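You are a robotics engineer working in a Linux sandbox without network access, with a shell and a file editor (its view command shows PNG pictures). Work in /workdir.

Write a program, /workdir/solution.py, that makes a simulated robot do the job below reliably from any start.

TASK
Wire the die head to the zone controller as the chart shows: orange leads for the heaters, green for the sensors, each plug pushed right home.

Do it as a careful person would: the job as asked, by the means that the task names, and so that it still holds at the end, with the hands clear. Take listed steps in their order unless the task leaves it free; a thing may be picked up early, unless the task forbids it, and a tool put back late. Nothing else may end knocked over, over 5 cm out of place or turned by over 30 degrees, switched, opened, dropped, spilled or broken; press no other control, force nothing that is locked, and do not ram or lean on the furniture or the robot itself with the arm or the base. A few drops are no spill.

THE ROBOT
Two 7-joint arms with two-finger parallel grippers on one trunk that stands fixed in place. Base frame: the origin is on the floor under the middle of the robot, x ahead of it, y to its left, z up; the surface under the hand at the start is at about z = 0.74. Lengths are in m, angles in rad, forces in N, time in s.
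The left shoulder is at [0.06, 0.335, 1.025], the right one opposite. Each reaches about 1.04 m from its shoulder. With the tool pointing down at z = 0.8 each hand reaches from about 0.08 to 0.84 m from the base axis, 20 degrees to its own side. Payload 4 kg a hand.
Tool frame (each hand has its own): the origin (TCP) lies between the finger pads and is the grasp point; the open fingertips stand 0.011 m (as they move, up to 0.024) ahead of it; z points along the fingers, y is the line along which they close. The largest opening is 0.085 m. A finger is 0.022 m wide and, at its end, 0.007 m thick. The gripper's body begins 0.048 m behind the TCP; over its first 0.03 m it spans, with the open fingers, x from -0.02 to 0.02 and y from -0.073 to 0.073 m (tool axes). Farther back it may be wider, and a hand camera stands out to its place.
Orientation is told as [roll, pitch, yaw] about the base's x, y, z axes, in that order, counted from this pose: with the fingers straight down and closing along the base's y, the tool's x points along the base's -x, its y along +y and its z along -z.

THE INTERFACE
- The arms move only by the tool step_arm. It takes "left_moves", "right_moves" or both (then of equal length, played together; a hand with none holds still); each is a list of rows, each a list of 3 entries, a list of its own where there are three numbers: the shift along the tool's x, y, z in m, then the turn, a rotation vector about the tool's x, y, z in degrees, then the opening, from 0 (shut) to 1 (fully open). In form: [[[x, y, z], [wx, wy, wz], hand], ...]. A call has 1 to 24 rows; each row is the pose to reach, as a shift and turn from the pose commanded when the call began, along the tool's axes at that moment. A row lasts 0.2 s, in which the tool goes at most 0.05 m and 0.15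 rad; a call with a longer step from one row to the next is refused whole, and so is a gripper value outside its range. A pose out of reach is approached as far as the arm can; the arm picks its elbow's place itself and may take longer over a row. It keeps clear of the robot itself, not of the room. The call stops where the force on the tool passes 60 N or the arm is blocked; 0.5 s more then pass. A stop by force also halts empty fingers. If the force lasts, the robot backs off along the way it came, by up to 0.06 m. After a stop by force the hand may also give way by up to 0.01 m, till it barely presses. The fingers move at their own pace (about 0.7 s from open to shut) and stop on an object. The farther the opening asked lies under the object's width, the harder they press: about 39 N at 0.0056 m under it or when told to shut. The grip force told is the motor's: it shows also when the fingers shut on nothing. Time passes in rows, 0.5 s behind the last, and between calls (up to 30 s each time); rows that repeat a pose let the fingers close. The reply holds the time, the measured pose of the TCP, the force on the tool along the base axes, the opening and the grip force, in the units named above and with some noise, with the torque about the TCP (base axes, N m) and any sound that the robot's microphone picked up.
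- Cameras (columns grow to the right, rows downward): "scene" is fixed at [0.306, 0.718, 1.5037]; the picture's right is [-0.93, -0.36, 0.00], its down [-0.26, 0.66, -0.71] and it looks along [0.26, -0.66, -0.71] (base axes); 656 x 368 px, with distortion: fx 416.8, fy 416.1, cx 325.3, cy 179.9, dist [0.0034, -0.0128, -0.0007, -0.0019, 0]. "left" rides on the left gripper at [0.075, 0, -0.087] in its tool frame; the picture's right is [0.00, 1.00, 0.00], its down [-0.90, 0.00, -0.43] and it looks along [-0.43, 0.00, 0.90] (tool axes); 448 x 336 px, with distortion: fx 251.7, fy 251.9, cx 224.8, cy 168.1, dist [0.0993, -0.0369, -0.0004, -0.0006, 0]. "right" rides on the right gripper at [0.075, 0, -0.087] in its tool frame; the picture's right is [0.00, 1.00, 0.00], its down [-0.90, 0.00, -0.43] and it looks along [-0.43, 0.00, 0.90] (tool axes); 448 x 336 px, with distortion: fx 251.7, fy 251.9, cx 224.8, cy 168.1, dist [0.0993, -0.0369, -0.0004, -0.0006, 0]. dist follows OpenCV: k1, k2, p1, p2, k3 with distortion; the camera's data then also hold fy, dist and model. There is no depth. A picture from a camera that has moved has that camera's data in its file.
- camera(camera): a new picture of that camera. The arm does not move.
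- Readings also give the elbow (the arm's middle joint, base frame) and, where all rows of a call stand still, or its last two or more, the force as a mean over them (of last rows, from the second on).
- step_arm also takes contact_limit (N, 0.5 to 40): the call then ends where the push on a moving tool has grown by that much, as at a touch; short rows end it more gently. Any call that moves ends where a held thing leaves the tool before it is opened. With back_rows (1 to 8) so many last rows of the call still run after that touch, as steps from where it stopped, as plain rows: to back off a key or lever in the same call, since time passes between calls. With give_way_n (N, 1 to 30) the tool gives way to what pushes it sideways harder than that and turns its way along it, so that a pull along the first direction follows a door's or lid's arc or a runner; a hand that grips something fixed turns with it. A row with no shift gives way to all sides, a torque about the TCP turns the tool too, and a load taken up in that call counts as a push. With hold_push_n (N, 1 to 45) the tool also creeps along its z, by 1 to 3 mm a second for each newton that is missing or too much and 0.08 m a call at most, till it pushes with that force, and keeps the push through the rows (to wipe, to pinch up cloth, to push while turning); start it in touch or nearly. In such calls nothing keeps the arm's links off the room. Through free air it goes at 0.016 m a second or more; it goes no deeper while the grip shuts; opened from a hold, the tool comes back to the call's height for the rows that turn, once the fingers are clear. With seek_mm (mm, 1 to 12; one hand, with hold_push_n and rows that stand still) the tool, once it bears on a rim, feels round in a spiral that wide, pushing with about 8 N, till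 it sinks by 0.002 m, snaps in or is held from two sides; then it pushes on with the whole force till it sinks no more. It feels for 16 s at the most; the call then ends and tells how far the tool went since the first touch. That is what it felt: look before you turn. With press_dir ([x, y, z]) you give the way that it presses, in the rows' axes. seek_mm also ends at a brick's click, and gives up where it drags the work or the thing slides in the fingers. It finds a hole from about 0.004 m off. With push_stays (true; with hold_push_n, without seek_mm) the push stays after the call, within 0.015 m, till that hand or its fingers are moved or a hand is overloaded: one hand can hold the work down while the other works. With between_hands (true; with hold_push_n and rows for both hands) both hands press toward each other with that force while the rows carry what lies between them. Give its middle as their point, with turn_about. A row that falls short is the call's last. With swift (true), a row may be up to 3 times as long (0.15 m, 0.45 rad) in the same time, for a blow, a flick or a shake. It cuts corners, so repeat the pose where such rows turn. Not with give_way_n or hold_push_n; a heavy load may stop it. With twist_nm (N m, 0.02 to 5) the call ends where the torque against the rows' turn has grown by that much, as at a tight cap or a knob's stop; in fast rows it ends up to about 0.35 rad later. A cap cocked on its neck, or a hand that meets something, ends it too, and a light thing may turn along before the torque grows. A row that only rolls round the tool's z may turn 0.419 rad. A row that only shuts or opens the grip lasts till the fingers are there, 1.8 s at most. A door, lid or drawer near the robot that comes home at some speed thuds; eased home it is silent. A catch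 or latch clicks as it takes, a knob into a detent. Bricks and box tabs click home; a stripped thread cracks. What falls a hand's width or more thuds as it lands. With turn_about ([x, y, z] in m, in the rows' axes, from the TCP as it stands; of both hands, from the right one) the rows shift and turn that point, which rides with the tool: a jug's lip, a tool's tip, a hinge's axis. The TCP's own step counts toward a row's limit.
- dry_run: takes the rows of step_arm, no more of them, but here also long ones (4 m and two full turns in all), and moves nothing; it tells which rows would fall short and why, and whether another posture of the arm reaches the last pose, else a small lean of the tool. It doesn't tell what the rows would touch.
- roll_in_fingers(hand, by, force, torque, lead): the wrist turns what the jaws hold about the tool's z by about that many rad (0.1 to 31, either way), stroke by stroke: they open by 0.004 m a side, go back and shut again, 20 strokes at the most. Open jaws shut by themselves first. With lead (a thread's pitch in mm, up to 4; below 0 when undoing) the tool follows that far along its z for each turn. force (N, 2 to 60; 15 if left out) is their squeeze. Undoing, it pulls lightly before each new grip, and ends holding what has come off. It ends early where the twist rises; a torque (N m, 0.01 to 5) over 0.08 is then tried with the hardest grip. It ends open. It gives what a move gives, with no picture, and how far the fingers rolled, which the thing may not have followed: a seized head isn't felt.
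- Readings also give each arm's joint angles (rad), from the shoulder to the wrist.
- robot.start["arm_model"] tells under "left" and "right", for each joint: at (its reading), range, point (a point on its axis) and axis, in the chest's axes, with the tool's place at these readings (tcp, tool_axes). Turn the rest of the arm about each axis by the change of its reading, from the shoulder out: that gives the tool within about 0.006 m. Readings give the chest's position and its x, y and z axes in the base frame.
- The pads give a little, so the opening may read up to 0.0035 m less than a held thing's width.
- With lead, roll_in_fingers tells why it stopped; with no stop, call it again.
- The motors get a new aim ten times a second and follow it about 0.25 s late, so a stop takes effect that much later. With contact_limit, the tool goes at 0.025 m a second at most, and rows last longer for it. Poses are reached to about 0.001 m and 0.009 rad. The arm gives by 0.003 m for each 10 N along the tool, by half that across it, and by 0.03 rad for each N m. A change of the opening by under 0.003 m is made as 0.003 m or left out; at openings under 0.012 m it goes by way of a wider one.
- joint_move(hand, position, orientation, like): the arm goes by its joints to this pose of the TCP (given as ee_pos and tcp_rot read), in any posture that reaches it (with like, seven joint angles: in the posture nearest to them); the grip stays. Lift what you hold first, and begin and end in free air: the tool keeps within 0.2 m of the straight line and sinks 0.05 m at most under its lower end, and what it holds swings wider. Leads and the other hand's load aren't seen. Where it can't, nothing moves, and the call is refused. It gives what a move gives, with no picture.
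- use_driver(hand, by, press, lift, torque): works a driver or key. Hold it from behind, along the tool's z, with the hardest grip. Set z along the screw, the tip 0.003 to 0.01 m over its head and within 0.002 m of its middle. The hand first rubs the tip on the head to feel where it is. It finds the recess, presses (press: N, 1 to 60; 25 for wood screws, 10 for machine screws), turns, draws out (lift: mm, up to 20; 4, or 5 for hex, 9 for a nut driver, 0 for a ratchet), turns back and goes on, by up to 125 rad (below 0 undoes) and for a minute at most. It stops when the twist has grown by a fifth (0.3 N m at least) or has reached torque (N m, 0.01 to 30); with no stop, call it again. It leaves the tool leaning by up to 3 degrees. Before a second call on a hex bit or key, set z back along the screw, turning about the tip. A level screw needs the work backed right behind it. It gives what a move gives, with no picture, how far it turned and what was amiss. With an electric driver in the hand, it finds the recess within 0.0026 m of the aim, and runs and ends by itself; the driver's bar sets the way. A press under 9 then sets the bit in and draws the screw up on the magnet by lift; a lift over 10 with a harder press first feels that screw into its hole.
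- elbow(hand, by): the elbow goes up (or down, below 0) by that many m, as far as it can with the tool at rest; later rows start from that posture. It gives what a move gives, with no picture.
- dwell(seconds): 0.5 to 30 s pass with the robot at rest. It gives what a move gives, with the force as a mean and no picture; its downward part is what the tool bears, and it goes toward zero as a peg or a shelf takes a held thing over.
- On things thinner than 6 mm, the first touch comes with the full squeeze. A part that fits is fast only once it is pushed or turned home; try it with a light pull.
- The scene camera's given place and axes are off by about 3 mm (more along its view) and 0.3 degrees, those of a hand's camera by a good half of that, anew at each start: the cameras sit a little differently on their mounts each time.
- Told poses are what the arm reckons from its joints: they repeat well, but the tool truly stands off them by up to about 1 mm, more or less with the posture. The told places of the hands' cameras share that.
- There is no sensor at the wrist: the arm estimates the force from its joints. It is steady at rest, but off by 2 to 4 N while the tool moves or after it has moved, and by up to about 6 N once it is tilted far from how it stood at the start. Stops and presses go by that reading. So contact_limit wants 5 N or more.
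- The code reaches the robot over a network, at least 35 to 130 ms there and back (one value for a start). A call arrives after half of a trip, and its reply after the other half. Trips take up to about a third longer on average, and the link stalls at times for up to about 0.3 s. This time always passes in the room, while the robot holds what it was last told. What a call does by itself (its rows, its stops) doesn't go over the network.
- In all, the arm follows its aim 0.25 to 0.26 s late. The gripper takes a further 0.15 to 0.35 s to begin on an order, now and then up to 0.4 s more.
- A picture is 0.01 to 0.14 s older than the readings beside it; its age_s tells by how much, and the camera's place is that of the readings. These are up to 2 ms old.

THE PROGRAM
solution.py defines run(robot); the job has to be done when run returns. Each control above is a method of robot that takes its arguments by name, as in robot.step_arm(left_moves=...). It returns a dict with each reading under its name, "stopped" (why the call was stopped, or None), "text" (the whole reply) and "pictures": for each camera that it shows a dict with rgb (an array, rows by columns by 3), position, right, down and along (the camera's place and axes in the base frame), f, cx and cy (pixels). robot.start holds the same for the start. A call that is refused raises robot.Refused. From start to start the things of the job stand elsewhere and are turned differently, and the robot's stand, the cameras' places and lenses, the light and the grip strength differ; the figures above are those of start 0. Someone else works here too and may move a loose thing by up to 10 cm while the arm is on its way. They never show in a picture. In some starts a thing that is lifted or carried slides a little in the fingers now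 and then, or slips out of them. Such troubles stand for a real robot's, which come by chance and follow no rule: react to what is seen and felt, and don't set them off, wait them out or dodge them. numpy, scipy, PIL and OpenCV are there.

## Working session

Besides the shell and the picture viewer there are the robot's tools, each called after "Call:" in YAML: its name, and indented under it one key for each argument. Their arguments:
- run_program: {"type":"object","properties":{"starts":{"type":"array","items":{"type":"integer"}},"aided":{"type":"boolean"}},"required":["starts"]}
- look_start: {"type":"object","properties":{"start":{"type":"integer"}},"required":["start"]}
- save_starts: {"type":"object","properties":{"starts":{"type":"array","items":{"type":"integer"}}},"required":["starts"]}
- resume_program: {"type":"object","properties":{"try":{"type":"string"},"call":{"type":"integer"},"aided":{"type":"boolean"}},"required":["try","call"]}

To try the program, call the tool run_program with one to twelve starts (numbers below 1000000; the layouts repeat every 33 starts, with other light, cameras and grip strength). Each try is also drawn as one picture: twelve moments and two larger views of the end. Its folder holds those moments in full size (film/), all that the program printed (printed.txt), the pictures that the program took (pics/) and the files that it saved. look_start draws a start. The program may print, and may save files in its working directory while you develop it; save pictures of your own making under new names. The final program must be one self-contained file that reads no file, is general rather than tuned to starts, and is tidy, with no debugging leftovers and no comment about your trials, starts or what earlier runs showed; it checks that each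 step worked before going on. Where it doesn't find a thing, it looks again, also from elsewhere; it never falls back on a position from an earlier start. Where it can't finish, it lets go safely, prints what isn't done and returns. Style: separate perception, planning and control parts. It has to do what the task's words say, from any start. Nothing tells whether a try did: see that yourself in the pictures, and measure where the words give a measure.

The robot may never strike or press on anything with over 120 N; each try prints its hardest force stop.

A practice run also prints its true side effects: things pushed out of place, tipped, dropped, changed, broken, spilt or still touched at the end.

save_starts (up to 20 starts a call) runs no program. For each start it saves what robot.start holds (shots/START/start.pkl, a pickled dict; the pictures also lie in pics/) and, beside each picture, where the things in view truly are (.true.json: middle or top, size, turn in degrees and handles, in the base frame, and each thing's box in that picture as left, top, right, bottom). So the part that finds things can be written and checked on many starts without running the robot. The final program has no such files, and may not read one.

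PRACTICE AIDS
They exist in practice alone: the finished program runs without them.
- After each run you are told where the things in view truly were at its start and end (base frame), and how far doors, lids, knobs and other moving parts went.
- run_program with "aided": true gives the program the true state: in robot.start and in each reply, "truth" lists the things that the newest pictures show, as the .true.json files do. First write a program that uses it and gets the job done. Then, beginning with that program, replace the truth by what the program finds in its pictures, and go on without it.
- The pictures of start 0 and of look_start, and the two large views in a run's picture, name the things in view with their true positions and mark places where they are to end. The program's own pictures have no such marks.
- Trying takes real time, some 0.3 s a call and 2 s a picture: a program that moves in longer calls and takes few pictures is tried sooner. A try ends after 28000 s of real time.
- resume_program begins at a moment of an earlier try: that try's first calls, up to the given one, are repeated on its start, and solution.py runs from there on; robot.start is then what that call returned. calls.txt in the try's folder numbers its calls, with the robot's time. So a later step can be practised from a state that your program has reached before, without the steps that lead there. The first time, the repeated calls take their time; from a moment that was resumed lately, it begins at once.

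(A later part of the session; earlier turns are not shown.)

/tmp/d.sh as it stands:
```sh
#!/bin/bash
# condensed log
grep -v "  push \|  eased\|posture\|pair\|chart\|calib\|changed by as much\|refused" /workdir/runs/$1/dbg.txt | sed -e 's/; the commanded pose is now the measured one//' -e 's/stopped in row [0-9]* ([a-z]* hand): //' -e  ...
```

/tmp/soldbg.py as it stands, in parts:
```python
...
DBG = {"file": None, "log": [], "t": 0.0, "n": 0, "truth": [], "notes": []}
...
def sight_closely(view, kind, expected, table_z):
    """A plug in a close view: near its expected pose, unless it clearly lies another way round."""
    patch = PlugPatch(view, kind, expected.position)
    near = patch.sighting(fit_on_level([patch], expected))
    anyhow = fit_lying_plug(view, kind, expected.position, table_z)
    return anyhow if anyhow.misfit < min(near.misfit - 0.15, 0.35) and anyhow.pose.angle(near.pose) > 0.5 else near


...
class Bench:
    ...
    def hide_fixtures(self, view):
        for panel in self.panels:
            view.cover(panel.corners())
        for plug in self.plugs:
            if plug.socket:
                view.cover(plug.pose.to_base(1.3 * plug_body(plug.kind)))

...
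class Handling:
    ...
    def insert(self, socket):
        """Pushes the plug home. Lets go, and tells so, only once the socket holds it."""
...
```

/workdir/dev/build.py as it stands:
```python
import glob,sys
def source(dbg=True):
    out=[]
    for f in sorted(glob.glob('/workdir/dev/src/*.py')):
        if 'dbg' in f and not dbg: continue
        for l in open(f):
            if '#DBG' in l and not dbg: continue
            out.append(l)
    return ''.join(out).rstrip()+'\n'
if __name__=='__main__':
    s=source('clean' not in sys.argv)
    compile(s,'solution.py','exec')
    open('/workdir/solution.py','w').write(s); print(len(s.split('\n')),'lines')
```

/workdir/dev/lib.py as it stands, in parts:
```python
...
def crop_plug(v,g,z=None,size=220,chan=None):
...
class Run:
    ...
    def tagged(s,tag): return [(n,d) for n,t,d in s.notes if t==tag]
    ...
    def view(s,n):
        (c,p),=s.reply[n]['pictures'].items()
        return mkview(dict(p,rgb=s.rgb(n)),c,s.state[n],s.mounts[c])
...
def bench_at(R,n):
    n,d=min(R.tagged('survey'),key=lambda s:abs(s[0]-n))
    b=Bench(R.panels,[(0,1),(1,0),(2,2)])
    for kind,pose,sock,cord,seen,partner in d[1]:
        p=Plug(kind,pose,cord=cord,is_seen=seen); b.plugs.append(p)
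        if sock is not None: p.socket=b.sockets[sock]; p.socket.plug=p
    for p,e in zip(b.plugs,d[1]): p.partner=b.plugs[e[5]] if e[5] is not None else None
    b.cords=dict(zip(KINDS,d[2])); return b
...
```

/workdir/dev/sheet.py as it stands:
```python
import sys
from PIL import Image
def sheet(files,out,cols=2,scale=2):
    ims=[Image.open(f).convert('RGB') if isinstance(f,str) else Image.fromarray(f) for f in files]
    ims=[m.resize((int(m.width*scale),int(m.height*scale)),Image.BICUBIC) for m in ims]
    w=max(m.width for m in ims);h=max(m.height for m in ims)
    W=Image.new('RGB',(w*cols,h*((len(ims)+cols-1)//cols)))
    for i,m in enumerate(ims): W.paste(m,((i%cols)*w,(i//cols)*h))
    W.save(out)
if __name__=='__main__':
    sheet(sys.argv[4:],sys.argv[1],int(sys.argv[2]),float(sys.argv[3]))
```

```bash
cd /workdir; cat /tmp/mos.py; cat /tmp/cm.py; cat dev/lib.py; /tmp/d.sh 021_start110 | sed -n '55,140p'
```

```text
import sys; sys.path.insert(0,'/workdir/dev')
from lib import *
R=Run(sys.argv[1]); mid=R.panels[0].pose.toward(R.panels[1].pose,.5).position
S=R.tagged('survey'); want=list(map(int,sys.argv[2].split(','))) if len(sys.argv)>2 else [n for n,d in S]
step=float(sys.argv[3]) if len(sys.argv)>3 else 0.0018
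ims=[]; yw=0.54; x1=0.1
def px(p): p=np.atleast_2d(p); return np.c_[(yw-(p[:,1]-mid[1]))/step,(x1-(p[:,0]-mid[0]))/step]
for w in want:
    n,d=min(S,key=lambda s:abs(s[0]-w))
    cams=[c for c in R.cams if c<=n][-d[0]:]
    im=mosaic([R.view(c) for c in cams[:6]],mid,step,x0=-0.35,x1=x1,yw=yw)
    ov=np.full_like(im,40)
    for k,pts in enumerate(d[2]):
        o=np.argsort(pts[:,2]); q=px(pts[o]).astype(int); ok=(q[:,0]>=0)&(q[:,0]<im.shape[1]-1)&(q[:,1]>=0)&(q[:,1]<im.shape[0]-1)
        col=cv2.applyColorMap((np.clip((pts[o,2]-0.74)/0.08,0,1)*225+30).astype(np.uint8)[:,None],cv2.COLORMAP_TURBO)[:,0,::-1] if len(pts) else np.zeros((0,3))
        for dx in(0,1):
            for dy in (0,1): ov[q[ok,1]+dy,q[ok,0]+dx]=col[ok]
    for i,(kind,pose,sock,cord,seen,partner) in enumerate(d[1]):
        h=cv2.convexHull(px(pose.to_base(np.r_[plug_body(kind),[[0.026,0,0]]])).astype(np.int32))
        cv2.polylines(ov,[h],True,(255,0,0) if not seen and sock is None else (255,150,0) if kind is HEATER else (0,255,0),1)
        cv2.putText(ov,str(i),tuple(px(pose.position)[0].astype(int)+(6,-6)),0,.4,(255,255,255))
        if sock is None and cord is not None: cv2.polylines(ov,[px(cord).astype(np.int32)],False,(255,255,255),1)
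    cv2.putText(im,str(n),(3,14),0,.5,(255,255,0)); ims.append(np.hstack([im,ov]))
Image.fromarray(np.vstack(ims)).save('/workdir/v/a.png')
# cm.py RUN n:x,y:r ... recomputed cord map, zoomed
import sys; sys.path.insert(0,'/workdir/dev')
from lib import *
import soldbg; soldbg.DBG['file']='off'
ims=[]
for a in sys.argv[1:]:
    if '_' in a: R=Run(a); continue
    p=a.split(':'); b,V=rebench(R,int(p[0])); x,y=map(float,p[1].split(',')); r=float(p[2]); step=r/170
    c=b.middle.to_base([x,y,0])
    im=mosaic([R.view(k) for k in [k for k in R.cams if k<=min(R.tagged('survey'),key=lambda s:abs(s[0]-int(p[0])))[0]][-len(V):][:6]],c,step,x0=-r,x1=r,yw=r)[:340,:340]
    def px(p): p=np.atleast_2d(p); return np.c_[(r-(p[:,1]-c[1]))/step,(r-(p[:,0]-c[0]))/step]
    ov=np.full_like(im,40)
    for kind,pts in b.cords.items():
        for q,z in sorted(zip(px(pts).astype(int).tolist(),pts[:,2]),key=lambda t:t[1]):
            s=min(1,(z-0.74)/0.04); col=(255,int(100+155*s),int(255*s)) if kind is HEATER else (int(200*s),200,int(255*s))
            cv2.circle(ov,q,2,col,-1)
    for i,pl in enumerate(b.plugs):
        h=cv2.convexHull(px(pl.pose.to_base(np.r_[plug_body(pl.kind),[[0.026,0,0]]])).astype(np.int32))
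        cv2.polylines(ov,[h],True,(255,150,0) if pl.kind is HEATER else (0,255,0),1)
        cv2.putText(ov,str(i),tuple(px(pl.pose.position)[0].astype(int)+(16,-6)),0,.4,(255,255,255))
        if not pl.socket: cv2.polylines(ov,[px(pl.cord).astype(np.int32)],False,(255,0,0) if pl.kind is HEATER else (80,80,255),1)
    im=np.ascontiguousarray(im); cv2.putText(im,R.dir[-11:]+' '+p[0],(3,14),0,.5,(255,255,0)); ims.append(np.hstack([im,ov]))
    M=plan_moves(b); print(R.dir[-11:],p[0],' '.join(show_move(b,m) for m in M[:3]))
if len(ims)%2: ims.append(ims[0]*0)
Image.fromarray(np.vstack([np.hstack(ims[i:i+2]) for i in range(0,len(ims),2)])).save('/workdir/v/a.png')
import sys; sys.path.insert(0,'/workdir/dev')
import build
open('/tmp/soldbg.py','w').write(build.source())
sys.path.insert(0,'/tmp')
from soldbg import *
from sheet import sheet
import pickle
def tool_of(st,c): return Pose(np.array(st[c+'_ee_pos']),Rotation.from_euler('xyz',st[c+'_tcp_rot']).as_matrix()@TOOL_DOWN)
def mkview(pic,c,st,m=np.zeros(6)): return View(pic,c,tool_of(st,c),st[c+'_width'],m)
def load5(s):
    L=pickle.load(open(f'/workdir/runs/005_start{s}/log.pkl','rb'))
    return [mkview(r['pictures'][c],c,r['state']) for c,r in L],L
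def tplugs(truth):
    out=[]
    for t in truth:
        if t['name'].endswith('plug'):
            k=HEATER if 'orange' in t['name'] else SENSOR
            out.append((k,np.array(t['centre']),np.radians(t['yaw']+90),t))
    return out
def draw_plug(im,v,g,z,off=(0,0)):
    for part,col in zip([plug_body(g.kind),np.array([[-0.0138,0,0],[-0.0243,0,0]])],[(255,255,0),(0,255,255),(255,0,255)]):
        h=cv2.convexHull((((v.project(g.pose.to_base(part))-off+0.5)*z-0.5)*8).astype(np.int32))
        cv2.polylines(im,[h],True,col,1,cv2.LINE_AA,3)
def crop_plug(v,g,z=None,size=220,chan=None):
    c=v.project(g.pose.position); r=int(0.04/g.pixel_size); z=size/(2*r)
    off=np.round(c).astype(int)-r
    src=v.rgb if chan is None else np.dstack([chan*255]*3)
    src=cv2.copyMakeBorder(src.astype(np.float32),400,400,400,400,cv2.BORDER_CONSTANT)
    im=np.clip(cv2.resize(src[off[1]+400:off[1]+400+2*r,off[0]+400:off[0]+400+2*r],(size,size),interpolation=cv2.INTER_LINEAR),0,255).astype(np.uint8)
    draw_plug(im,v,g,z,off)
    cv2.putText(im,'%.2f %.0f'%(g.misfit,np.degrees(wrapped(g.pose.yaw))),(3,14),0,0.5,(255,60,60),1)
    return im
from PIL import Image
def unplain(x):
    if isinstance(x,tuple) and x and isinstance(x[0],str) and x[0]=='pose': return Pose(x[1],x[2])
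    if isinstance(x,str) and x in('heater','sensor'): return HEATER if x=='heater' else SENSOR
    if isinstance(x,(list,tuple)): return [unplain(y) for y in x]
    if isinstance(x,dict): return {k:unplain(y) for k,y in x.items()}
    return x
class Run:
    def __init__(s,name):
        s.dir='/workdir/runs/'+name; d=pickle.load(open(s.dir+'/log.pkl','rb'))
        s.log=d['log']; s.notes=[(n,t,unplain(pickle.loads(b))) for n,t,b in d['notes']]
        s.state={}; st=None; s.reply={}
        for n,name,kw,e in s.log:
            if 'left_ee_pos' in e: st=e
            s.state[n]=st; s.reply[n]=e
        c=s.tagged('calib'); s.mounts=c[0][1][0] if c else dict.fromkeys(HANDS,np.zeros(6))
        s.panels=[Panel(p) for p in c[0][1][1]] if c else None
        s.cams=[n for n,name,kw,e in s.log if name=='camera']
    def tagged(s,tag): return [(n,d) for n,t,d in s.notes if t==tag]
    def rgb(s,n):
        import glob
        fs=sorted((f for f in glob.glob(s.dir+'/pics/*.png') if not f.split('/')[-1].startswith('000_')),key=lambda f:int(f.split('/')[-1].split('_')[0]))
        assert len(fs)==len(s.cams)
        return np.array(Image.open(fs[s.cams.index(n)]).convert('RGB'))
    def view(s,n):
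        (c,p),=s.reply[n]['pictures'].items()
        return mkview(dict(p,rgb=s.rgb(n)),c,s.state[n],s.mounts[c])
    def truth(s,n): return s.reply[n]['truth']
def mosaic(views,mid,step=0.0015,z=0.745,x0=-0.38,x1=0.1,yw=0.56):
    g=plane_grid(np.r_[mid[:2],z],-heading(np.pi/2),-heading(0),np.arange(-yw,yw,step),np.arange(-x1,-x0,step))
    best=np.full(g.shape[:2],9.);out=np.zeros(g.shape,np.uint8)
    for v in views:
        d=np.linalg.norm(g-v.pose.position,axis=-1)+9*(~v.sees(g))
        im=np.dstack([v.sample(v.rgb[...,k],g) for k in range(3)])
        out[d<best]=im[d<best]; best=np.minimum(best,d)
    return out
def bench_at(R,n):
    n,d=min(R.tagged('survey'),key=lambda s:abs(s[0]-n))
    b=Bench(R.panels,[(0,1),(1,0),(2,2)])
    for kind,pose,sock,cord,seen,partner in d[1]:
        p=Plug(kind,pose,cord=cord,is_seen=seen); b.plugs.append(p)
        if sock is not None: p.socket=b.sockets[sock]; p.socket.plug=p
    for p,e in zip(b.plugs,d[1]): p.partner=b.plugs[e[5]] if e[5] is not None else None
    b.cords=dict(zip(KINDS,d[2])); return b
def show_move(b,m):
    p=m.plug; g=m.grip
    return '%d%s%+.2f>%s%s%d%s%s(%.1f/%.1f)'%(b.plugs.index(p),p.kind.name[0],b.across(p.pose),b.sockets.index(m.socket) if m.socket else 'CORD'*g.is_on_cord+'PIN'*int(0.005<g.width<0.016 and not is_on_edge(p.pose))+str(b.middle.to_local(m.end.position)[:2].round(2)),m.hand[0],round(np.degrees(g.tool.lean)),'R'*int(abs(wrapped(g.tool.yaw+np.pi-p.pose.yaw))>2),(lambda e:'e%d,%d'%tuple(e) if e.any() else '')((turned(-g.tool.yaw-np.pi)@g.entry*1000).round()[:2]),g.risk,m.cost)
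def rebench(R,n):
    n,d=min(R.tagged('survey'),key=lambda s:abs(s[0]-n))
    b=bench_at(R,n); V=[R.view(c) for c in [c for c in R.cams if c<=n][-d[0]:]]
    for v in V: b.hide_fixtures(v)
    b.track_cords(V); return b,V
#312 touch [14.2 -0.7 -0.4] [ 0. 2. -0.]
#313 SEEK 5 [ 7.2 -0.5 -0.4] 0
#317 pushed [ 4.2 0. -0.4] [-20. 2. 6.] 1
#319 in [ 2.8 0.3 -0.7] 1
#333 moved 7 [-0.25 -0.15] [-0.24 -0.15] -71 0.03 
#333 == plug 7 sensor [-0.244 -0.158] -71 -> 7 left lean 12 entry [0. 0.] risk 1.00 cost -3.65
#336 aim 0.07 2.3 0 [ 1.7 -0.7 0.2] yaw 1 tilt 90
#342 shut 0.0253
#343 held [-2. 0.6 0. ] pitch -4.8 0.03 [ 3.7 -1.4 0.5] yaw 1 tilt 90
#348 held [-2. 0.7 0. ] pitch -4.3 0.01 [ 3.8 -1.1 0.2] yaw -0 tilt 90
#351 touch [13.1 0. 0.5] [-3. -0. 0.]
#352 SEEK 5 [ 6.1 -0.8 1. ] 0
#357 pushed [ 4.5 0.3 -0.3] [-20. 3. 3.] 1
#359 in [1.4 0.2 0.7] 1
#373 == plug 4 heater [-0.097 -0.231] 27 -> 10 right lean 12 entry [0. 0.] risk 0.00 cost 0.64
#376 aim 0.05 0.7 0 [ 1.4 -0.9 0.2] yaw 0 tilt 90
#381 shut 0.018
#382 held [-0.2 -0.2 -0. ] pitch 1.3 0.02 [ 1.6 -1. 0.2] yaw 0 tilt 90
#387 held [ 0.2 -0.8 0. ] pitch 1.4 0.02 [ 0.6 -0. -0. ] yaw 0 tilt 91
#391 touch [ 8.4 0. -0.3] [-2. 0. -1.]
#398 pushed [ 8.6 0.1 -0.4] [-21. -0. 3.] 1
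#400 in [-0.2 0.9 -0.7] 1
#413 == plug 5 heater [-0.134 -0.15 ] 16 -> 4 left lean 12 entry [0. 0.] risk 0.00 cost -6.98
#416 aim 0.05 1.9 0 [-0.4 -0.2 0.2] yaw -0 tilt 90
#421 shut 0.018
#422 held [-1.5 1.2 0. ] pitch -0.4 0.02 [ 1.1 -1.3 0.2] yaw -0 tilt 90
#427 held [ 0.5 0.7 -0. ] pitch 0.2 0.02 [ 1.1 -1. 1.4] yaw 0 tilt 91
#431 touch [ 8.8 0.5 -0.8] [ 3. 0. -4.]
#437 pushed [ 6.9 -0.3 -0.3] [-19. 2. 1.] 1
#439 in [ 2. 0.3 -1.1] 1
#452 == plug 10 sensor [-0.037 -0.353] -53 -> [-0.084 -0.3 ] right lean 0 entry [0. 0.] PIN risk 0.30 cost 2.20
#455 aim 0.03 0.7 1 [-190.7 180.5 43.2] yaw 52 tilt 90
#460 shut 0.0152
#479 moved 9 [-0.07 -0.42] [-0.10 -0.38] -60 0.048 
#479 moved 10 [-0.11 -0.3 ] [-0.09 -0.33] -54 0.04 
#479 == plug 10 sensor [-0.09 -0.338] -54 -> [-0.114 -0.244] right lean 22 entry [-30. 0.] CORD risk 0.15 cost 3.19
#482 cord aim -0.001
#486 FAILED
#496 == plug 6 sensor [-0.136 0.251] 38 -> [-0.319 0.216] left lean 3 entry [0. 0.] CORD risk 0.00 cost 3.38
#499 cord aim 0.001
#504 shut 0.0027
#520 moved 6 [-0.27 0.21] [-0.28 0.24] 41 0.10 
#520 == plug 6 sensor [-0.282 0.242] 41 -> 1 right lean 33 entry [0. 0.] risk 0.00 cost 0.97
#523 aim 0.12 1.6 0 [ 2.5 -0.6 0.2] yaw 1 tilt 90
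#528 shut 0.0253
#529 held [-0.1 0. 0. ] pitch -2.7 0.03 [ 3.2 -0.5 0.4] yaw 1 tilt 90
#534 held [ 1.1 -0.9 -0. ] pitch -3.2 0.05 [0.7 0.2 0.5] yaw 1 tilt 91
#537 touch [12.7 -0.4 -0.4] [-0. -1. 0.]
#538 SEEK 5 [ 5.6 -0.9 -0.9] 0
#545 pushed [ 3.8 0.1 -1.7] [-20. -2. 3.] 1
#547 in [ 1.1 -0. -1.9] 1
#561 == plug 8 sensor [-0.121 0.196] 88 -> 9 right lean 12 entry [0. 0.] risk 2.00 cost -0.34
#564 aim 0.21 2.0 1 [ 1.5 -1.9 0.2] yaw 0 tilt 90
#570 shut 0.0253
#571 held [1.8 0.5 0. ] pitch 4.1 0.06 [ 2.7 -1.7 0. ] yaw 1 tilt 90
#576 TUG [ 0.5 3.1 -3.1]
#577 TUG [-0.3 2.8 -2. ]
#578 TUG [1.3 3.6 0.1]
#583 FAILED
#593 moved 8 [-0.12 0.19] [-0.12 0.15] 92 0.259 
#593 == plug 8 sensor [-0.128 0.157] 92 -> 9 right lean 12 entry [0. 0.] risk 1.21 cost -3.00
#596 aim 0.3 1.9 3 [-1.6 -1.6 6.2] yaw 6 tilt 90
#601 shut 0.028
#604 FAILED
#614 == plug 8 sensor [-0.129 0.153] 95 -> [-0.157 0.022] left lean 22 entry [ 0. 25.] CORD risk 0.24 cost -1.17
#617 cord aim 0.001
#622 shut 0.0
#625 FAILED
#635 == plug 8 sensor [-0.129 0.153] 95 -> [-0.206 0.234] left lean 0 entry [-30. -25.] PIN risk 0.60 cost -1.55
#638 aim 0.17 0.9 1 [ 4.1 -0.3 6.2] yaw -2 tilt 90
#644 shut 0.004
#647 FAILED
#657 moved 8 [-0.129 0.15] [-0.11 0.14] 95 0.17 
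#657 == plug 8 sensor [-0.117 0.148] 95 -> [-0.212 0.189] left lean 33 entry [-60. -25.] risk 1.07 cost 0.53
#660 aim 0.43 0.8 0 [ 2.3 -0.2 6.2] yaw 2 tilt 90
#666 shut 0.0285
#686 moved 8 [-0.215 0.18 ] [-0.19 0.15] 124 0.12 
#686 == plug 8 sensor [-0.195 0.153] 124 -> [-0.25 0. ] right lean 12 entry [0. 0.] risk 0.00 cost -3.60
#689 aim 0.23 3.1 2 [ 4.3 -1.6 6.2] yaw -1 tilt 90
#694 shut 0.028
#713 moved 8 [-0.25 -0. ] [-0.236 -0.01] 168 0.21 
#713 == plug 8 sensor [-0.236 -0.015] 168 -> [-0.247 0.141] right lean 33 entry [ 0. -25.] risk 0.94 cost 0.33
#716 aim 0.46 6.4 4 [7.3 0. 7.2] yaw -2 tilt 90
#720 FAILED
#730 == plug 8 sensor [-0.234 -0.016] 172 -> [-0.204 0.122] left lean 12 entry [-15. 0.] PIN risk 0.38 cost -1.75
#733 aim 0.45 4.0 2 [5.6 1.5 7.2] yaw -4 tilt 90
```

```bash
cd /workdir; python3 /tmp/mos.py 021_start110 30,84,227,452,561
```

```text
(no output)
```

View /workdir/v/a.png

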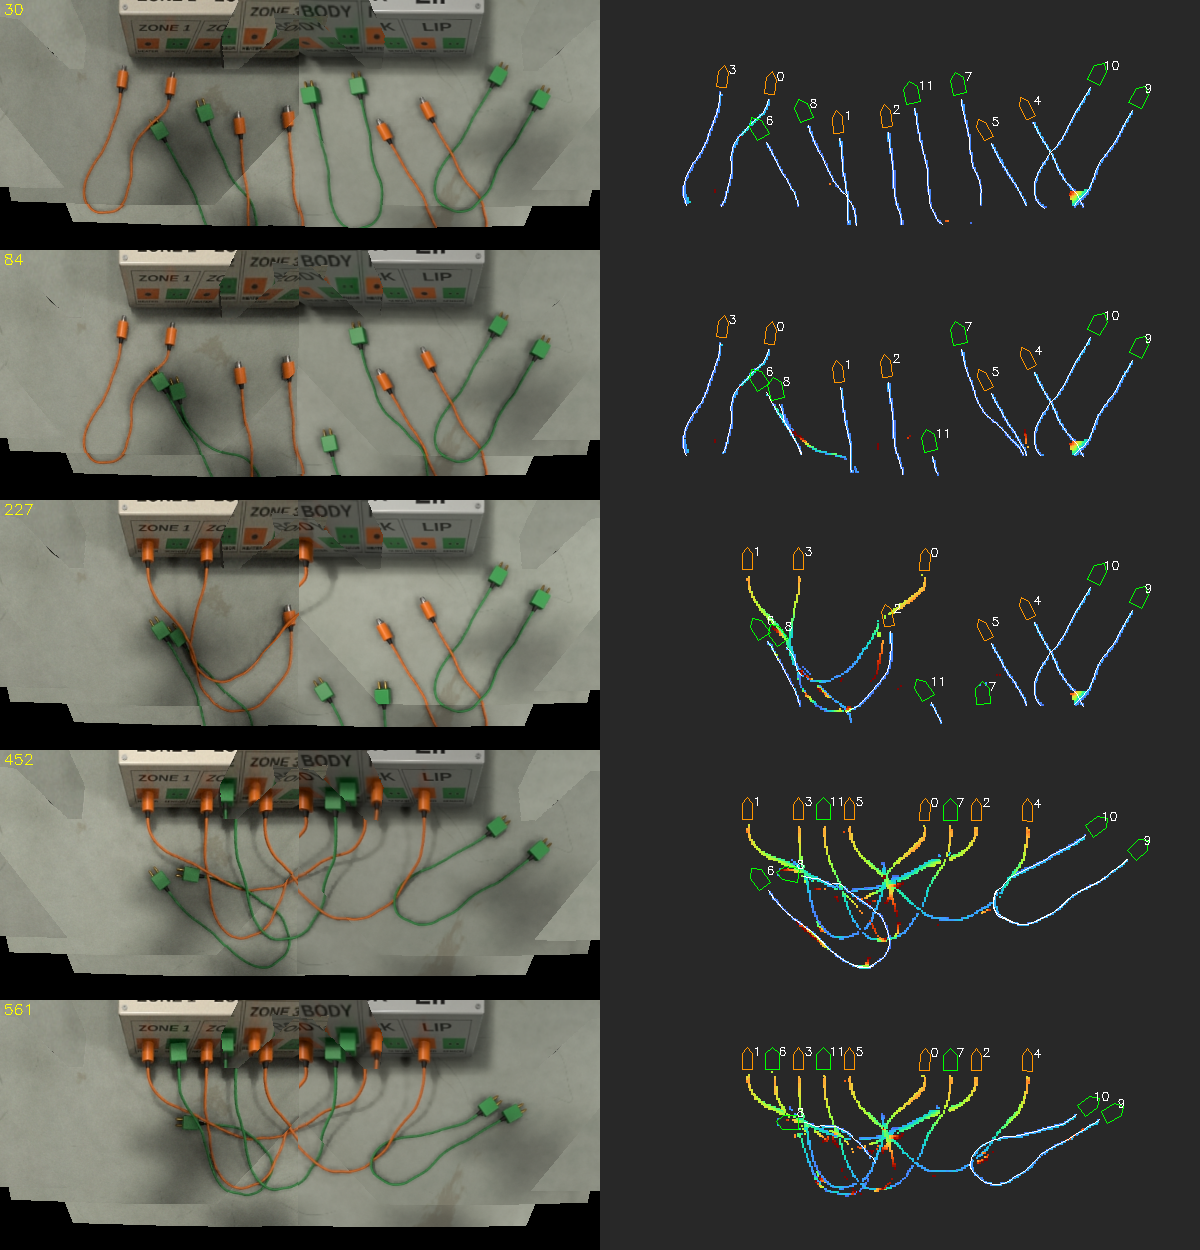

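```bash
cd /workdir; python3 /tmp/mos.py 021_start110 593,686,713,843,882; /tmp/d.sh 021_start110 | sed -n '140,215p'
```

```text
#733 aim 0.45 4.0 2 [5.6 1.5 7.2] yaw -4 tilt 90
#739 shut 0.004
#742 FAILED
#752 == plug 8 sensor [-0.234 -0.009] 173 -> [-0.247 0.141] right lean 33 entry [ 0. 25.] risk 0.56 cost 0.83
#755 aim 0.44 5.9 3 [ 7.7 -0.8 7.2] yaw -5 tilt 90
#759 FAILED
#769 == plug 10 sensor [-0.086 -0.343] -64 -> [-0.13 -0.216] right lean 3 entry [0. 0.] CORD risk 0.00 cost 2.77
#772 cord aim 0.002
#777 shut 0.0032
#793 == plug 8 sensor [-0.233 -0.007] 174 -> [-0.247 0.141] right lean 33 entry [ 0. 25.] risk 0.60 cost 2.41
#796 aim 0.43 6.0 3 [ 7.1 -0.2 7.2] yaw -4 tilt 90
#802 shut 0.014
#805 FAILED
#815 moved 8 [-0.22 -0.01] [-0.23 -0.00] 169 0.19 EDGE 
#815 == plug 10 sensor [-0.103 -0.275] -65 -> [-0.189 -0.18 ] right lean 0 entry [0. 0.] PIN risk 0.30 cost 3.98
#818 aim 0.02 1.2 0 [-128.7 160.2 43.2] yaw 65 tilt 90
#824 shut 0.0152
#843 moved 10 [-0.215 -0.18 ] [-0.21 -0.19] -10 0.144 
#843 == plug 9 sensor [-0.104 -0.377] -59 -> 11 right lean 12 entry [0. 0.] risk 0.00 cost 0.64
#846 aim 0.07 1.3 1 [-195.6 228.3 43.2] yaw 59 tilt 90
#851 shut 0.0253
#852 held [-0.5 -0.9 0. ] pitch -2.7 0.03 [-195.6 230. 34. ] yaw 58 tilt 90
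#857 held [-2.3 -0.3 -0. ] pitch -3.1 0.02 [ 42.2 184.6 -77.3] yaw 0 tilt 90
#861 touch [ 7.5 0.2 -0.1] [2. 1. 2.]
#867 pushed [7.4 0. 0.1] [-21. -2. 2.] 1
#869 in [ 0.2 0.8 -0. ] 1
#882 moved 10 [-0.21 -0.19] [-0.17 -0.22] 3 0.11 
#882 == plug 10 sensor [-0.176 -0.223] 3 -> [-0.224 -0.36 ] right lean 0 entry [0. 0.] PIN risk 1.30 cost -0.65
#885 aim 0.12 0.4 2 [168.2 126. 43.2] yaw -2 tilt 90
#890 shut 0.004
#893 FAILED
#903 == plug 10 sensor [-0.173 -0.223] 7 -> 5 left lean 12 entry [0. 0.] risk 2.00 cost -0.06
#906 aim 0.2 5.0 3 [166. 118.7 43.2] yaw -4 tilt 90
#911 shut 0.0285
#914 FAILED
#924 == plug 10 sensor [-0.168 -0.226] 10 -> [-0.224 -0.36 ] right lean 0 entry [0. 0.] PIN risk 1.21 cost 0.72
#927 aim 0.15 0.9 4 [168.9 117. 43.2] yaw -6 tilt 90
#932 shut 0.004
#935 FAILED
#945 == plug 10 sensor [-0.168 -0.22 ] 9 -> [-0.224 -0.36 ] right lean 0 entry [0. 0.] PIN risk 0.77 cost 1.35
#948 aim 0.11 0.4 2 [172. 105.8 43.2] yaw -8 tilt 90
#953 shut 0.004
#956 FAILED
#966 == plug 8 sensor [-0.233 0. ] 173 -> [-0.247 0.141] right lean 33 entry [ 0. 25.] risk 0.23 cost 1.84
#969 aim 0.42 6.8 4 [ 7.1 -0.3 7.2] yaw -7 tilt 90
#975 shut 0.014
#978 FAILED
#988 moved 8 [-0.22 -0.00] [-0.23 0.00] 169 0.15 
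#988 == plug 8 sensor [-0.232 0.007] 169 -> [-0.241 0.174] left lean 0 entry [-15. 0.] PIN risk 1.60 cost 1.94
#991 aim 0.26 2.3 1 [2.3 1.4 7.2] yaw -0 tilt 90
#997 shut 0.004
#1000 FAILED
#1010 == plug 10 sensor [-0.167 -0.214] 9 -> 5 left lean 12 entry [0. 0.] risk 2.00 cost 2.62
#1013 aim 0.21 4.9 3 [163.3 104.2 43.2] yaw -6 tilt 90
#1019 shut 0.0285
#1022 FAILED
```

View /workdir/v/a.png

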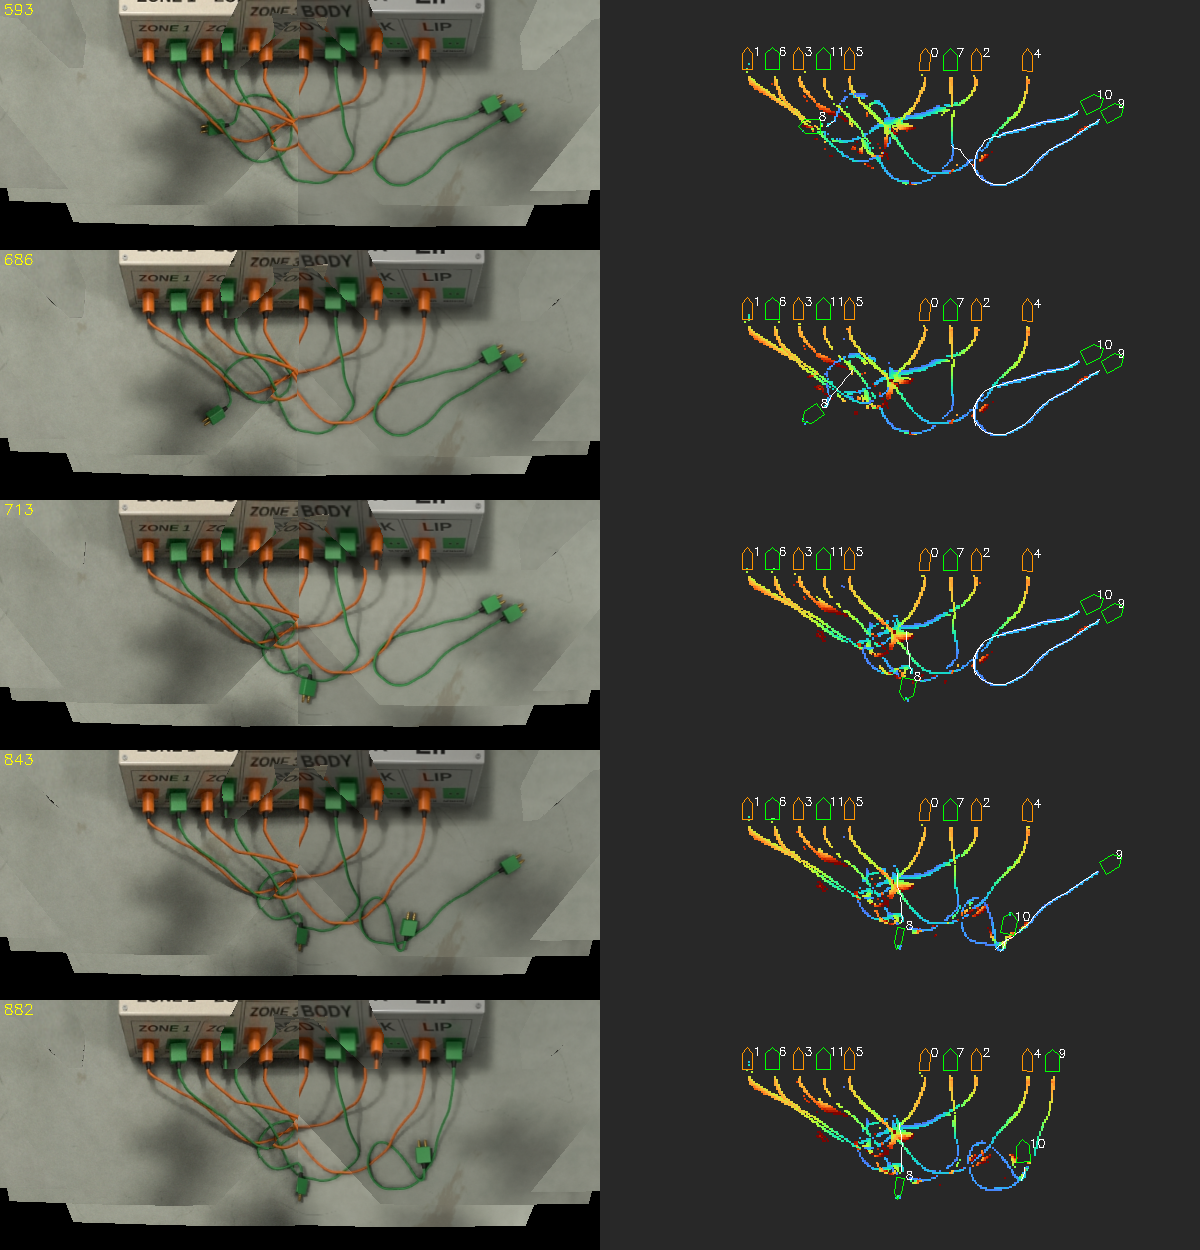

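```bash
cd /workdir; cat dev/src/30_plugs.py
```

```text
# ----------------------------------------------------------------------------------------------------------------------
# Perception: plugs
# ----------------------------------------------------------------------------------------------------------------------

@dataclass(eq=False)
class Sighting:
    """A plug as seen in a view. `misfit` is near 0 where the picture shows just its outline."""
    kind: Kind
    pose: Pose
    misfit: float
    view: View

    def is_at(self, kind, place):
        return kind is self.kind and np.linalg.norm(place - self.pose.position) < 0.016


class PlugPatch:
    """The part of a view round one plug, for comparing with the plug's outline at trial poses."""

    def __init__(self, view, kind, place):
        self.view, self.kind = view, kind
        self.pixel_size = view.pose.to_local(place)[2] / view.focal[0]
        self.stride, pixels = self.pick_pixels(np.round(view.project(place)).astype(int), int(0.034 / self.pixel_size))
        pixels = pixels[np.all((pixels >= 0) & (pixels < view.grey.shape[::-1]), axis=1)]
        self.pixels = pixels[view.clear[pixels[:, 1], pixels[:, 0]] > 0.5]
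        at = self.pixels[:, 1], self.pixels[:, 0]
        self.colour = colour_share(view.warmth[at], kind)
        self.uncovered = np.maximum(1.0 - 0.8 * view.tinged[kind.other][at], self.colour)
        self.brightness = np.percentile(np.r_[view.grey[at], 0], 70) + 1.0

    def pick_pixels(self, middle, reach):
        stride = max(1, reach // 22)
        ticks = np.arange(-reach, reach + 1, stride)
        return stride, middle + np.stack(np.meshgrid(ticks, ticks), -1).reshape(-1, 2)

    def depth_in(self, corners):
        """How many pixels each pixel lies inside the outline of this convex body, and the outline's area."""
        outline = cv2.convexHull(self.view.project(corners).astype(np.float32))[:, 0]
        edges = np.roll(outline, -1, axis=0) - outline
        inward = edges[:, ::-1] * (-1, 1) / (np.linalg.norm(edges, axis=1, keepdims=True) + 1e-9)
        return (self.pixels @ inward.T - np.sum(outline * inward, axis=1)).min(axis=1), cv2.contourArea(outline)

    def weights(self, depth):
        """How much each pixel counts: not far outside the outline, and little where another colour lies over it."""
        return self.uncovered * np.clip(2.0 + depth * self.pixel_size / 0.003, 0.0, 1.0)

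    def misses(self, pose):
        """Each pixel's difference from a plug's body at this pose."""
        depth, area = self.depth_in(pose.to_base(plug_body(self.kind)))
        on_body = np.clip(0.7 + depth / (1.0 + self.stride), 0.0, 1.0)
        return self.weights(depth) * (self.colour - on_body) * self.stride / np.sqrt(area + 1.0)

    def share_in_view(self, pose):
        depth, area = self.depth_in(pose.to_base(plug_body(self.kind)))
        return np.clip(0.7 + depth / (1.0 + self.stride), 0.0, 1.0).sum() * self.stride ** 2 / (area + 1.0)

    def outline_misfit(self, pose):
        return float(np.sum(self.misses(pose) ** 2))

    def tail_misfit(self, pose):
        """From 0 to 1, how little the view shows of a black boot behind the plug and of a cord that leaves it."""
        view, kind = self.view, self.kind
        boot = pose.to_base(np.outer(kind.half_length + np.array([0.003, 0.005, 0.007]), [-1, 0, 0])) + 0.002 * UP
        cord = pose.to_base([-kind.tail_length, 0, 0]) - np.array(
            [np.outer(np.linspace(0.004, 0.022, 7), turned(bend) @ pose.axes[:, 0])
             for bend in np.linspace(-0.4, 0.4, 9)])
        pale = np.clip(2.5 * view.sample(view.grey, boot) / self.brightness - 1.0, 0.0, 1.0)
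        bare = 1.0 - colour_share(view.sample(view.warmth, cord), kind)
        return (self.unless_hidden(boot, pale).mean() + self.unless_hidden(cord, bare).mean(axis=1).min()) / 2

    def unless_hidden(self, points, doubts):
        """The doubts, made middling where something covers the points."""
        is_covered = colour_share(self.view.sample(self.view.warmth, points), self.kind.other) > 0.9
        return np.where(self.view.sees(points) & ~is_covered, doubts, 0.5)

    def pins_behind(self, pose):
        """From 0 to 1, how clearly two brass pins show to either side of where a sensor plug's boot should be."""
        if self.kind is not SENSOR:
            return 0.0
        lines = [[(-SENSOR.half_length - x, y, 0.0) for x in (0.004, 0.006, 0.008, 0.01)] for y in (*SENSOR.pins, 0.0)]
        *pins, between = np.clip(self.view.sample(self.view.warmth, pose.to_base(lines)), 0.0, 0.4).mean(axis=1)
        return np.clip((min(pins) - between - 0.02) / 0.1, 0.0, 1.0)

    def end_misfit(self, pose):
        return 0.4 * self.tail_misfit(pose) + 0.25 * self.pins_behind(pose)

    def misfit(self, pose):
        return self.outline_misfit(pose) + max(0.0, 0.9 - self.share_in_view(pose)) + self.end_misfit(pose)

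    def sighting(self, pose):
        return Sighting(self.kind, pose, self.misfit(pose), self.view)


class HeldPatch(PlugPatch):
    """A strip along a plug between the fingers. The place of the black boot in its outline shows how it is pitched."""

    def pick_pixels(self, middle, reach):
        half_width = int(0.0065 / self.pixel_size)
        ticks = np.arange(-half_width, half_width + 1), np.arange(-reach, reach + 1)
        return 1, middle + np.stack(np.meshgrid(*ticks), -1).reshape(-1, 2)

    def misses(self, pose):
        depths = [self.depth_in(pose.to_base(part))[0] for part in (plug_body(self.kind), *plug_tail(self.kind))]
        body, boot, cord = [np.clip(edge + depth / 2.5, 0.0, 1.0) for depth, edge in zip(depths, (0.8, 0.1, 0.8))]
        backdrop = self.colour * (self.pixels[:, 1] < self.pixels[:, 1].mean())
        coloured = np.maximum(np.maximum(body, backdrop) * (1.0 - boot), cord)
        return self.weights(np.max(depths, axis=0)) * (self.colour - coloured) * self.pixel_size / 0.018


def nudged(pose, change):
    """The pose after a shift along its x, y and z, a turn about the vertical, a pitch and a roll."""
    return Pose(pose.position + turned(pose.yaw) @ change[:3],
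                turned(change[3] + pose.yaw, change[4]) @ turned(-pose.yaw) @ pose.axes @ turned(roll=change[5]))


def fit_plug(patches, guess, stiffness=0.01, x=0.0, y=0.0, z=0.0, yaw=0.0, pitch=0.0, roll=0.0):
    """The pose that fits the patches best. It differs from the guess in the given ways, by about the given amounts."""
    spreads = np.diag([x, y, z, yaw, pitch, roll])
    spreads = spreads[spreads.any(axis=1)]

    def misses(changes):
        pose = nudged(guess, changes @ spreads)
        return np.concatenate([patch.misses(pose) for patch in patches] + [stiffness * changes])

    def slopes(changes):
        return np.transpose([(misses(changes + step) - misses(changes - step)) / 0.1
                             for step in 0.05 * np.eye(len(spreads))])

    fit = least_squares(misses, np.zeros(len(spreads)), slopes, xtol=1e-2, ftol=1e-2, max_nfev=12)
    return nudged(guess, fit.x @ spreads)


def lying_pose(kind, place, yaw, table_z, on_edge=False):
    height = kind.half_width if on_edge else kind.half_height
    return Pose(np.r_[place[:2], table_z + height], turned(yaw, roll=np.pi / 2 * on_edge))


def is_on_edge(pose):
    return abs(pose.axes[2, 1]) > abs(pose.axes[2, 2])


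def fit_on_level(patches, guess):
    return fit_plug(patches, guess, x=0.004, y=0.004, yaw=0.25)


def fit_lying_plug(view, kind, place, table_z):
    """The best fitting plug that lies on the table near this place, whichever way it points."""
    patch = PlugPatch(view, kind, place)
    guesses = [lying_pose(kind, place, yaw, table_z, on_edge)
               for on_edge in ([False] if kind.is_round else [False, True]) for yaw in np.radians(range(0, 360, 15))]
    guesses.sort(key=lambda guess: patch.outline_misfit(guess) + patch.end_misfit(guess) + 0.15 * is_on_edge(guess))
    return min((patch.sighting(fit_on_level([patch], guess)) for guess in guesses[:4]),
               key=lambda sighting: sighting.misfit + 0.15 * is_on_edge(sighting.pose))


def sight_closely(view, kind, expected, table_z):
    """A plug in a close view: near its expected pose, unless it clearly lies another way round."""
    patch = PlugPatch(view, kind, expected.position)
    near = patch.sighting(fit_on_level([patch], expected))
    anyhow = fit_lying_plug(view, kind, expected.position, table_z)
    return anyhow if anyhow.misfit < min(near.misfit - 0.15, 0.35) and anyhow.pose.angle(near.pose) > 0.5 else near


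def colour_blobs(view, kind, height):
    """Places at this height where the view shows a patch of a lead's colour that is thicker than a cord."""
    mask = (colour_share(view.warmth, kind) * view.clear > 0.5).astype(np.uint8)
    thickness = cv2.GaussianBlur(cv2.distanceTransform(mask, cv2.DIST_L2, 5), (0, 0), 1.5)
    rows, columns = np.nonzero((thickness > 1.5) & (thickness == ndimage.maximum_filter(thickness, 5)))
    if not len(rows):
        return []
    rays = view.rays(np.c_[columns, rows].astype(float))
    depths = (height - view.pose.position[2]) / np.minimum(rays[:, 2], -1e-3)
    radii = thickness[rows, columns] * depths / view.focal[0]
    places = []
    for index in np.argsort(-radii):
        place = view.pose.position + depths[index] * rays[index]
        if (0.0045 < radii[index] < 0.02 and depths[index] < 0.8
                and all(np.linalg.norm(place - other) > 0.014 for other in places)):
            places.append(place)
    return places


def cross_check(sighting, views, table_z):
    """The sighting as all views tell it: they show if the plug stands on edge or is raised off the table by cords."""
    kind, flat = sighting.kind, sighting.pose
    views = [view for view in views
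             if view.sees(flat.position) and np.linalg.norm(view.pose.position - flat.position) < 0.5]
    if len(views) < 2:
        return sighting

    def patches(pose):
        return [PlugPatch(view, kind, pose.position) for view in views]

    def misfit(pose):
        return np.mean([patch.outline_misfit(pose) + 0.3 * max(0.0, 0.9 - patch.share_in_view(pose))
                        for patch in patches(pose)])

    flat = fit_on_level(patches(flat), flat)
    if misfit(flat) > 0.12 and not kind.is_round:
        tipped = lying_pose(kind, flat.position, flat.yaw, table_z, not is_on_edge(flat))
        flat = min(flat, fit_on_level(patches(tipped), tipped), key=lambda pose: misfit(pose) + 0.03 * is_on_edge(pose))
    if misfit(flat) > 0.15:
        ray = sighting.view.pose.position - sighting.pose.position
        raised = min((sighting.pose.shifted(rise * ray / ray[2]) for rise in np.arange(0.0, 0.06, 0.004)), key=misfit)
        raised = fit_plug(patches(raised), raised, 0.03, 0.004, 0.004, 0.004, 0.25, 0.25, 0.3 * (not kind.is_round))
        sighting.extra = (misfit(flat), misfit(raised), raised, len(views))  #DBG
        is_off_table = raised.position[2] > flat.position[2] + 0.009
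        if is_off_table and misfit(raised) < 0.8 * misfit(flat) - 0.01:
            flat = raised
    best = min((patch.sighting(flat) for patch in patches(flat)), key=lambda seen: seen.misfit)
    best.misfit = (best.misfit + misfit(flat)) / 2
    best.extra = getattr(sighting, "extra", None); best.first = sighting  #DBG
    return best


def distinct(rated):
    """The best rated of each group of (rating, sighting) that show the same plug."""
    found = []
    for _, sighting in sorted(rated, key=lambda entry: entry[0]):
        if not any(other.is_at(sighting.kind, sighting.pose.position) for other in found):
            found.append(sighting)
    return found


def find_loose_plugs(views, table_z, expected, is_wanted):
    """The plugs that lie on the table, or on cords, in these views.

    The expected plugs get the benefit of the doubt where a cord hides them in part.
    """
    rated = []
    for plug, view in itertools.product(expected, views):
        if view.sees(plug.pose.position):
            guess = lying_pose(plug.kind, plug.pose.position, plug.pose.yaw, table_z, is_on_edge(plug.pose))
            patch = PlugPatch(view, plug.kind, guess.position)
            sighting = patch.sighting(fit_on_level([patch], guess))
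            rated.append((sighting.misfit - 0.08, sighting))
    blobs = [(view, kind, place) for view in views for kind in KINDS
             for place in colour_blobs(view, kind, table_z + kind.half_height) if is_wanted(kind, place)]
    for view, kind, place in sorted(blobs, key=lambda blob: np.linalg.norm(blob[2] - blob[0].pose.position)):
        if not any(seen.misfit < 0.12 and seen.is_at(kind, place) for _, seen in rated):
            sighting = fit_lying_plug(view, kind, place, table_z)
            rated.append((sighting.misfit + 0.15 * is_on_edge(sighting.pose), sighting))
    likely = distinct((rating + 0.16 * seen.view.pose.distance(seen.pose), seen) for rating, seen in rated
                      if rating < 0.5)
    checked = [cross_check(sighting, views, table_z) for sighting in likely]
    return distinct((sighting.misfit, sighting) for sighting in checked if sighting.misfit < 0.45)


def fit_held_plug(view, kind, held):
    """A plug's pose in the tool's frame, near the expected one; None where the view does not show it well."""
    expected = view.tool.times(held)
    patch = HeldPatch(view, kind, expected.position)
    poses = [fit_plug([patch], nudged(expected, (0, 0, 0, 0, pitch, 0)), 0.02, x=0.005, y=0.001, pitch=0.2)
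             for pitch in (0.0, -0.35, 0.35)]
    pose = min(poses, key=lambda pose: patch.outline_misfit(pose) + 0.06 * pose.angle(expected)
               + 3 * pose.distance(expected))
    debug("held", (expected.to_local(pose.position) * 1000).round(1), "pitch", np.degrees(pose.pitch - expected.pitch).round(1), round(patch.outline_misfit(pose), 2), versus(kind, pose))  #DBG
    if patch.outline_misfit(pose) > 0.12:
        return None
    if pose.angle(expected) < 0.11:
        pose = fit_plug([patch], expected, 0.02, x=0.005, y=0.001)
    return Pose(view.tool.to_local(pose.position) * (1, 0, 1), view.tool.axes.T @ pose.axes)
```

```bash
cd /workdir; cat > /tmp/cl.py <<'E'
# cl.py RUN n,n,... close-ups at aim notes
import sys; sys.path.insert(0,'/workdir/dev')
from lib import *
import soldbg; soldbg.DBG['file']='off'
ims=[]
for a in sys.argv[1:]:
    if '_' in a: R=Run(a); A=dict(R.tagged('aim')); continue
    for n in map(int,a.split(',')):
        kind,pose=A[n]; v=R.view(n); b=bench_at(R,n); b.hide_fixtures(v)
        s=sight_closely(v,kind,pose,b.table_z)
        im=crop_plug(v,s,size=280); cv2.putText(im,str(n),(3,270),0,.5,(255,255,0)); ims.append(im)
while len(ims)%4: ims.append(ims[0]*0)
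Image.fromarray(np.vstack([np.hstack(ims[i:i+4]) for i in range(0,len(ims),4)])).save('/workdir/v/a.png')
E
python3 /tmp/cl.py 021_start110 564,596,638,660,689,716,755,796,885,906,927,991
```

```text
Traceback (most recent call last):
  File "/tmp/cl.py", line 11, in <module>
    im=crop_plug(v,s,size=280); cv2.putText(im,str(n),(3,270),0,.5,(255,255,0)); ims.append(im)
  File "/workdir/dev/lib.py", line 25, in crop_plug
    c=v.project(g.pose.position); r=int(0.04/g.pixel_size); z=size/(2*r)
                                             ^^^^^^^^^^^^
AttributeError: 'Sighting' object has no attribute 'pixel_size'
```

View /workdir/v/a.png

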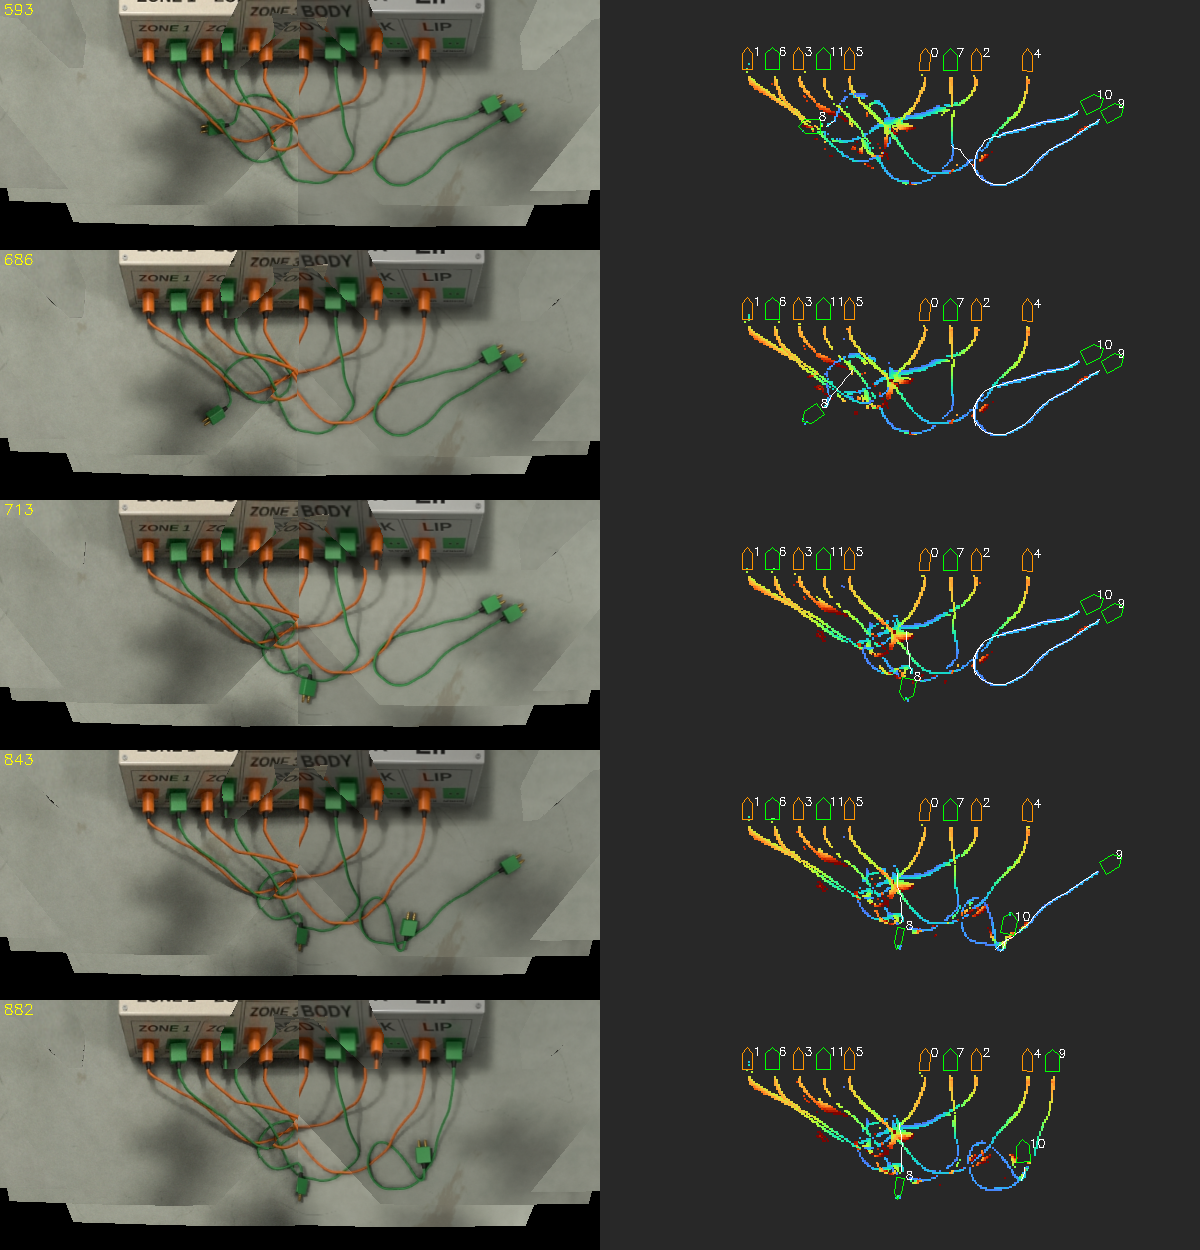

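```bash
cd /workdir; sed -i 's/im=crop_plug(v,s,size=280)/s.pixel_size=v.pose.to_local(s.pose.position)[2]\/v.focal[0]; im=crop_plug(v,s,size=260)/; s/(3,270)/(3,250)/' /tmp/cl.py; rm v/a.png; python3 /tmp/cl.py 021_start110 564,596,638,660,689,716,755,796,885,906,927,991
```

```text
(no output)
```

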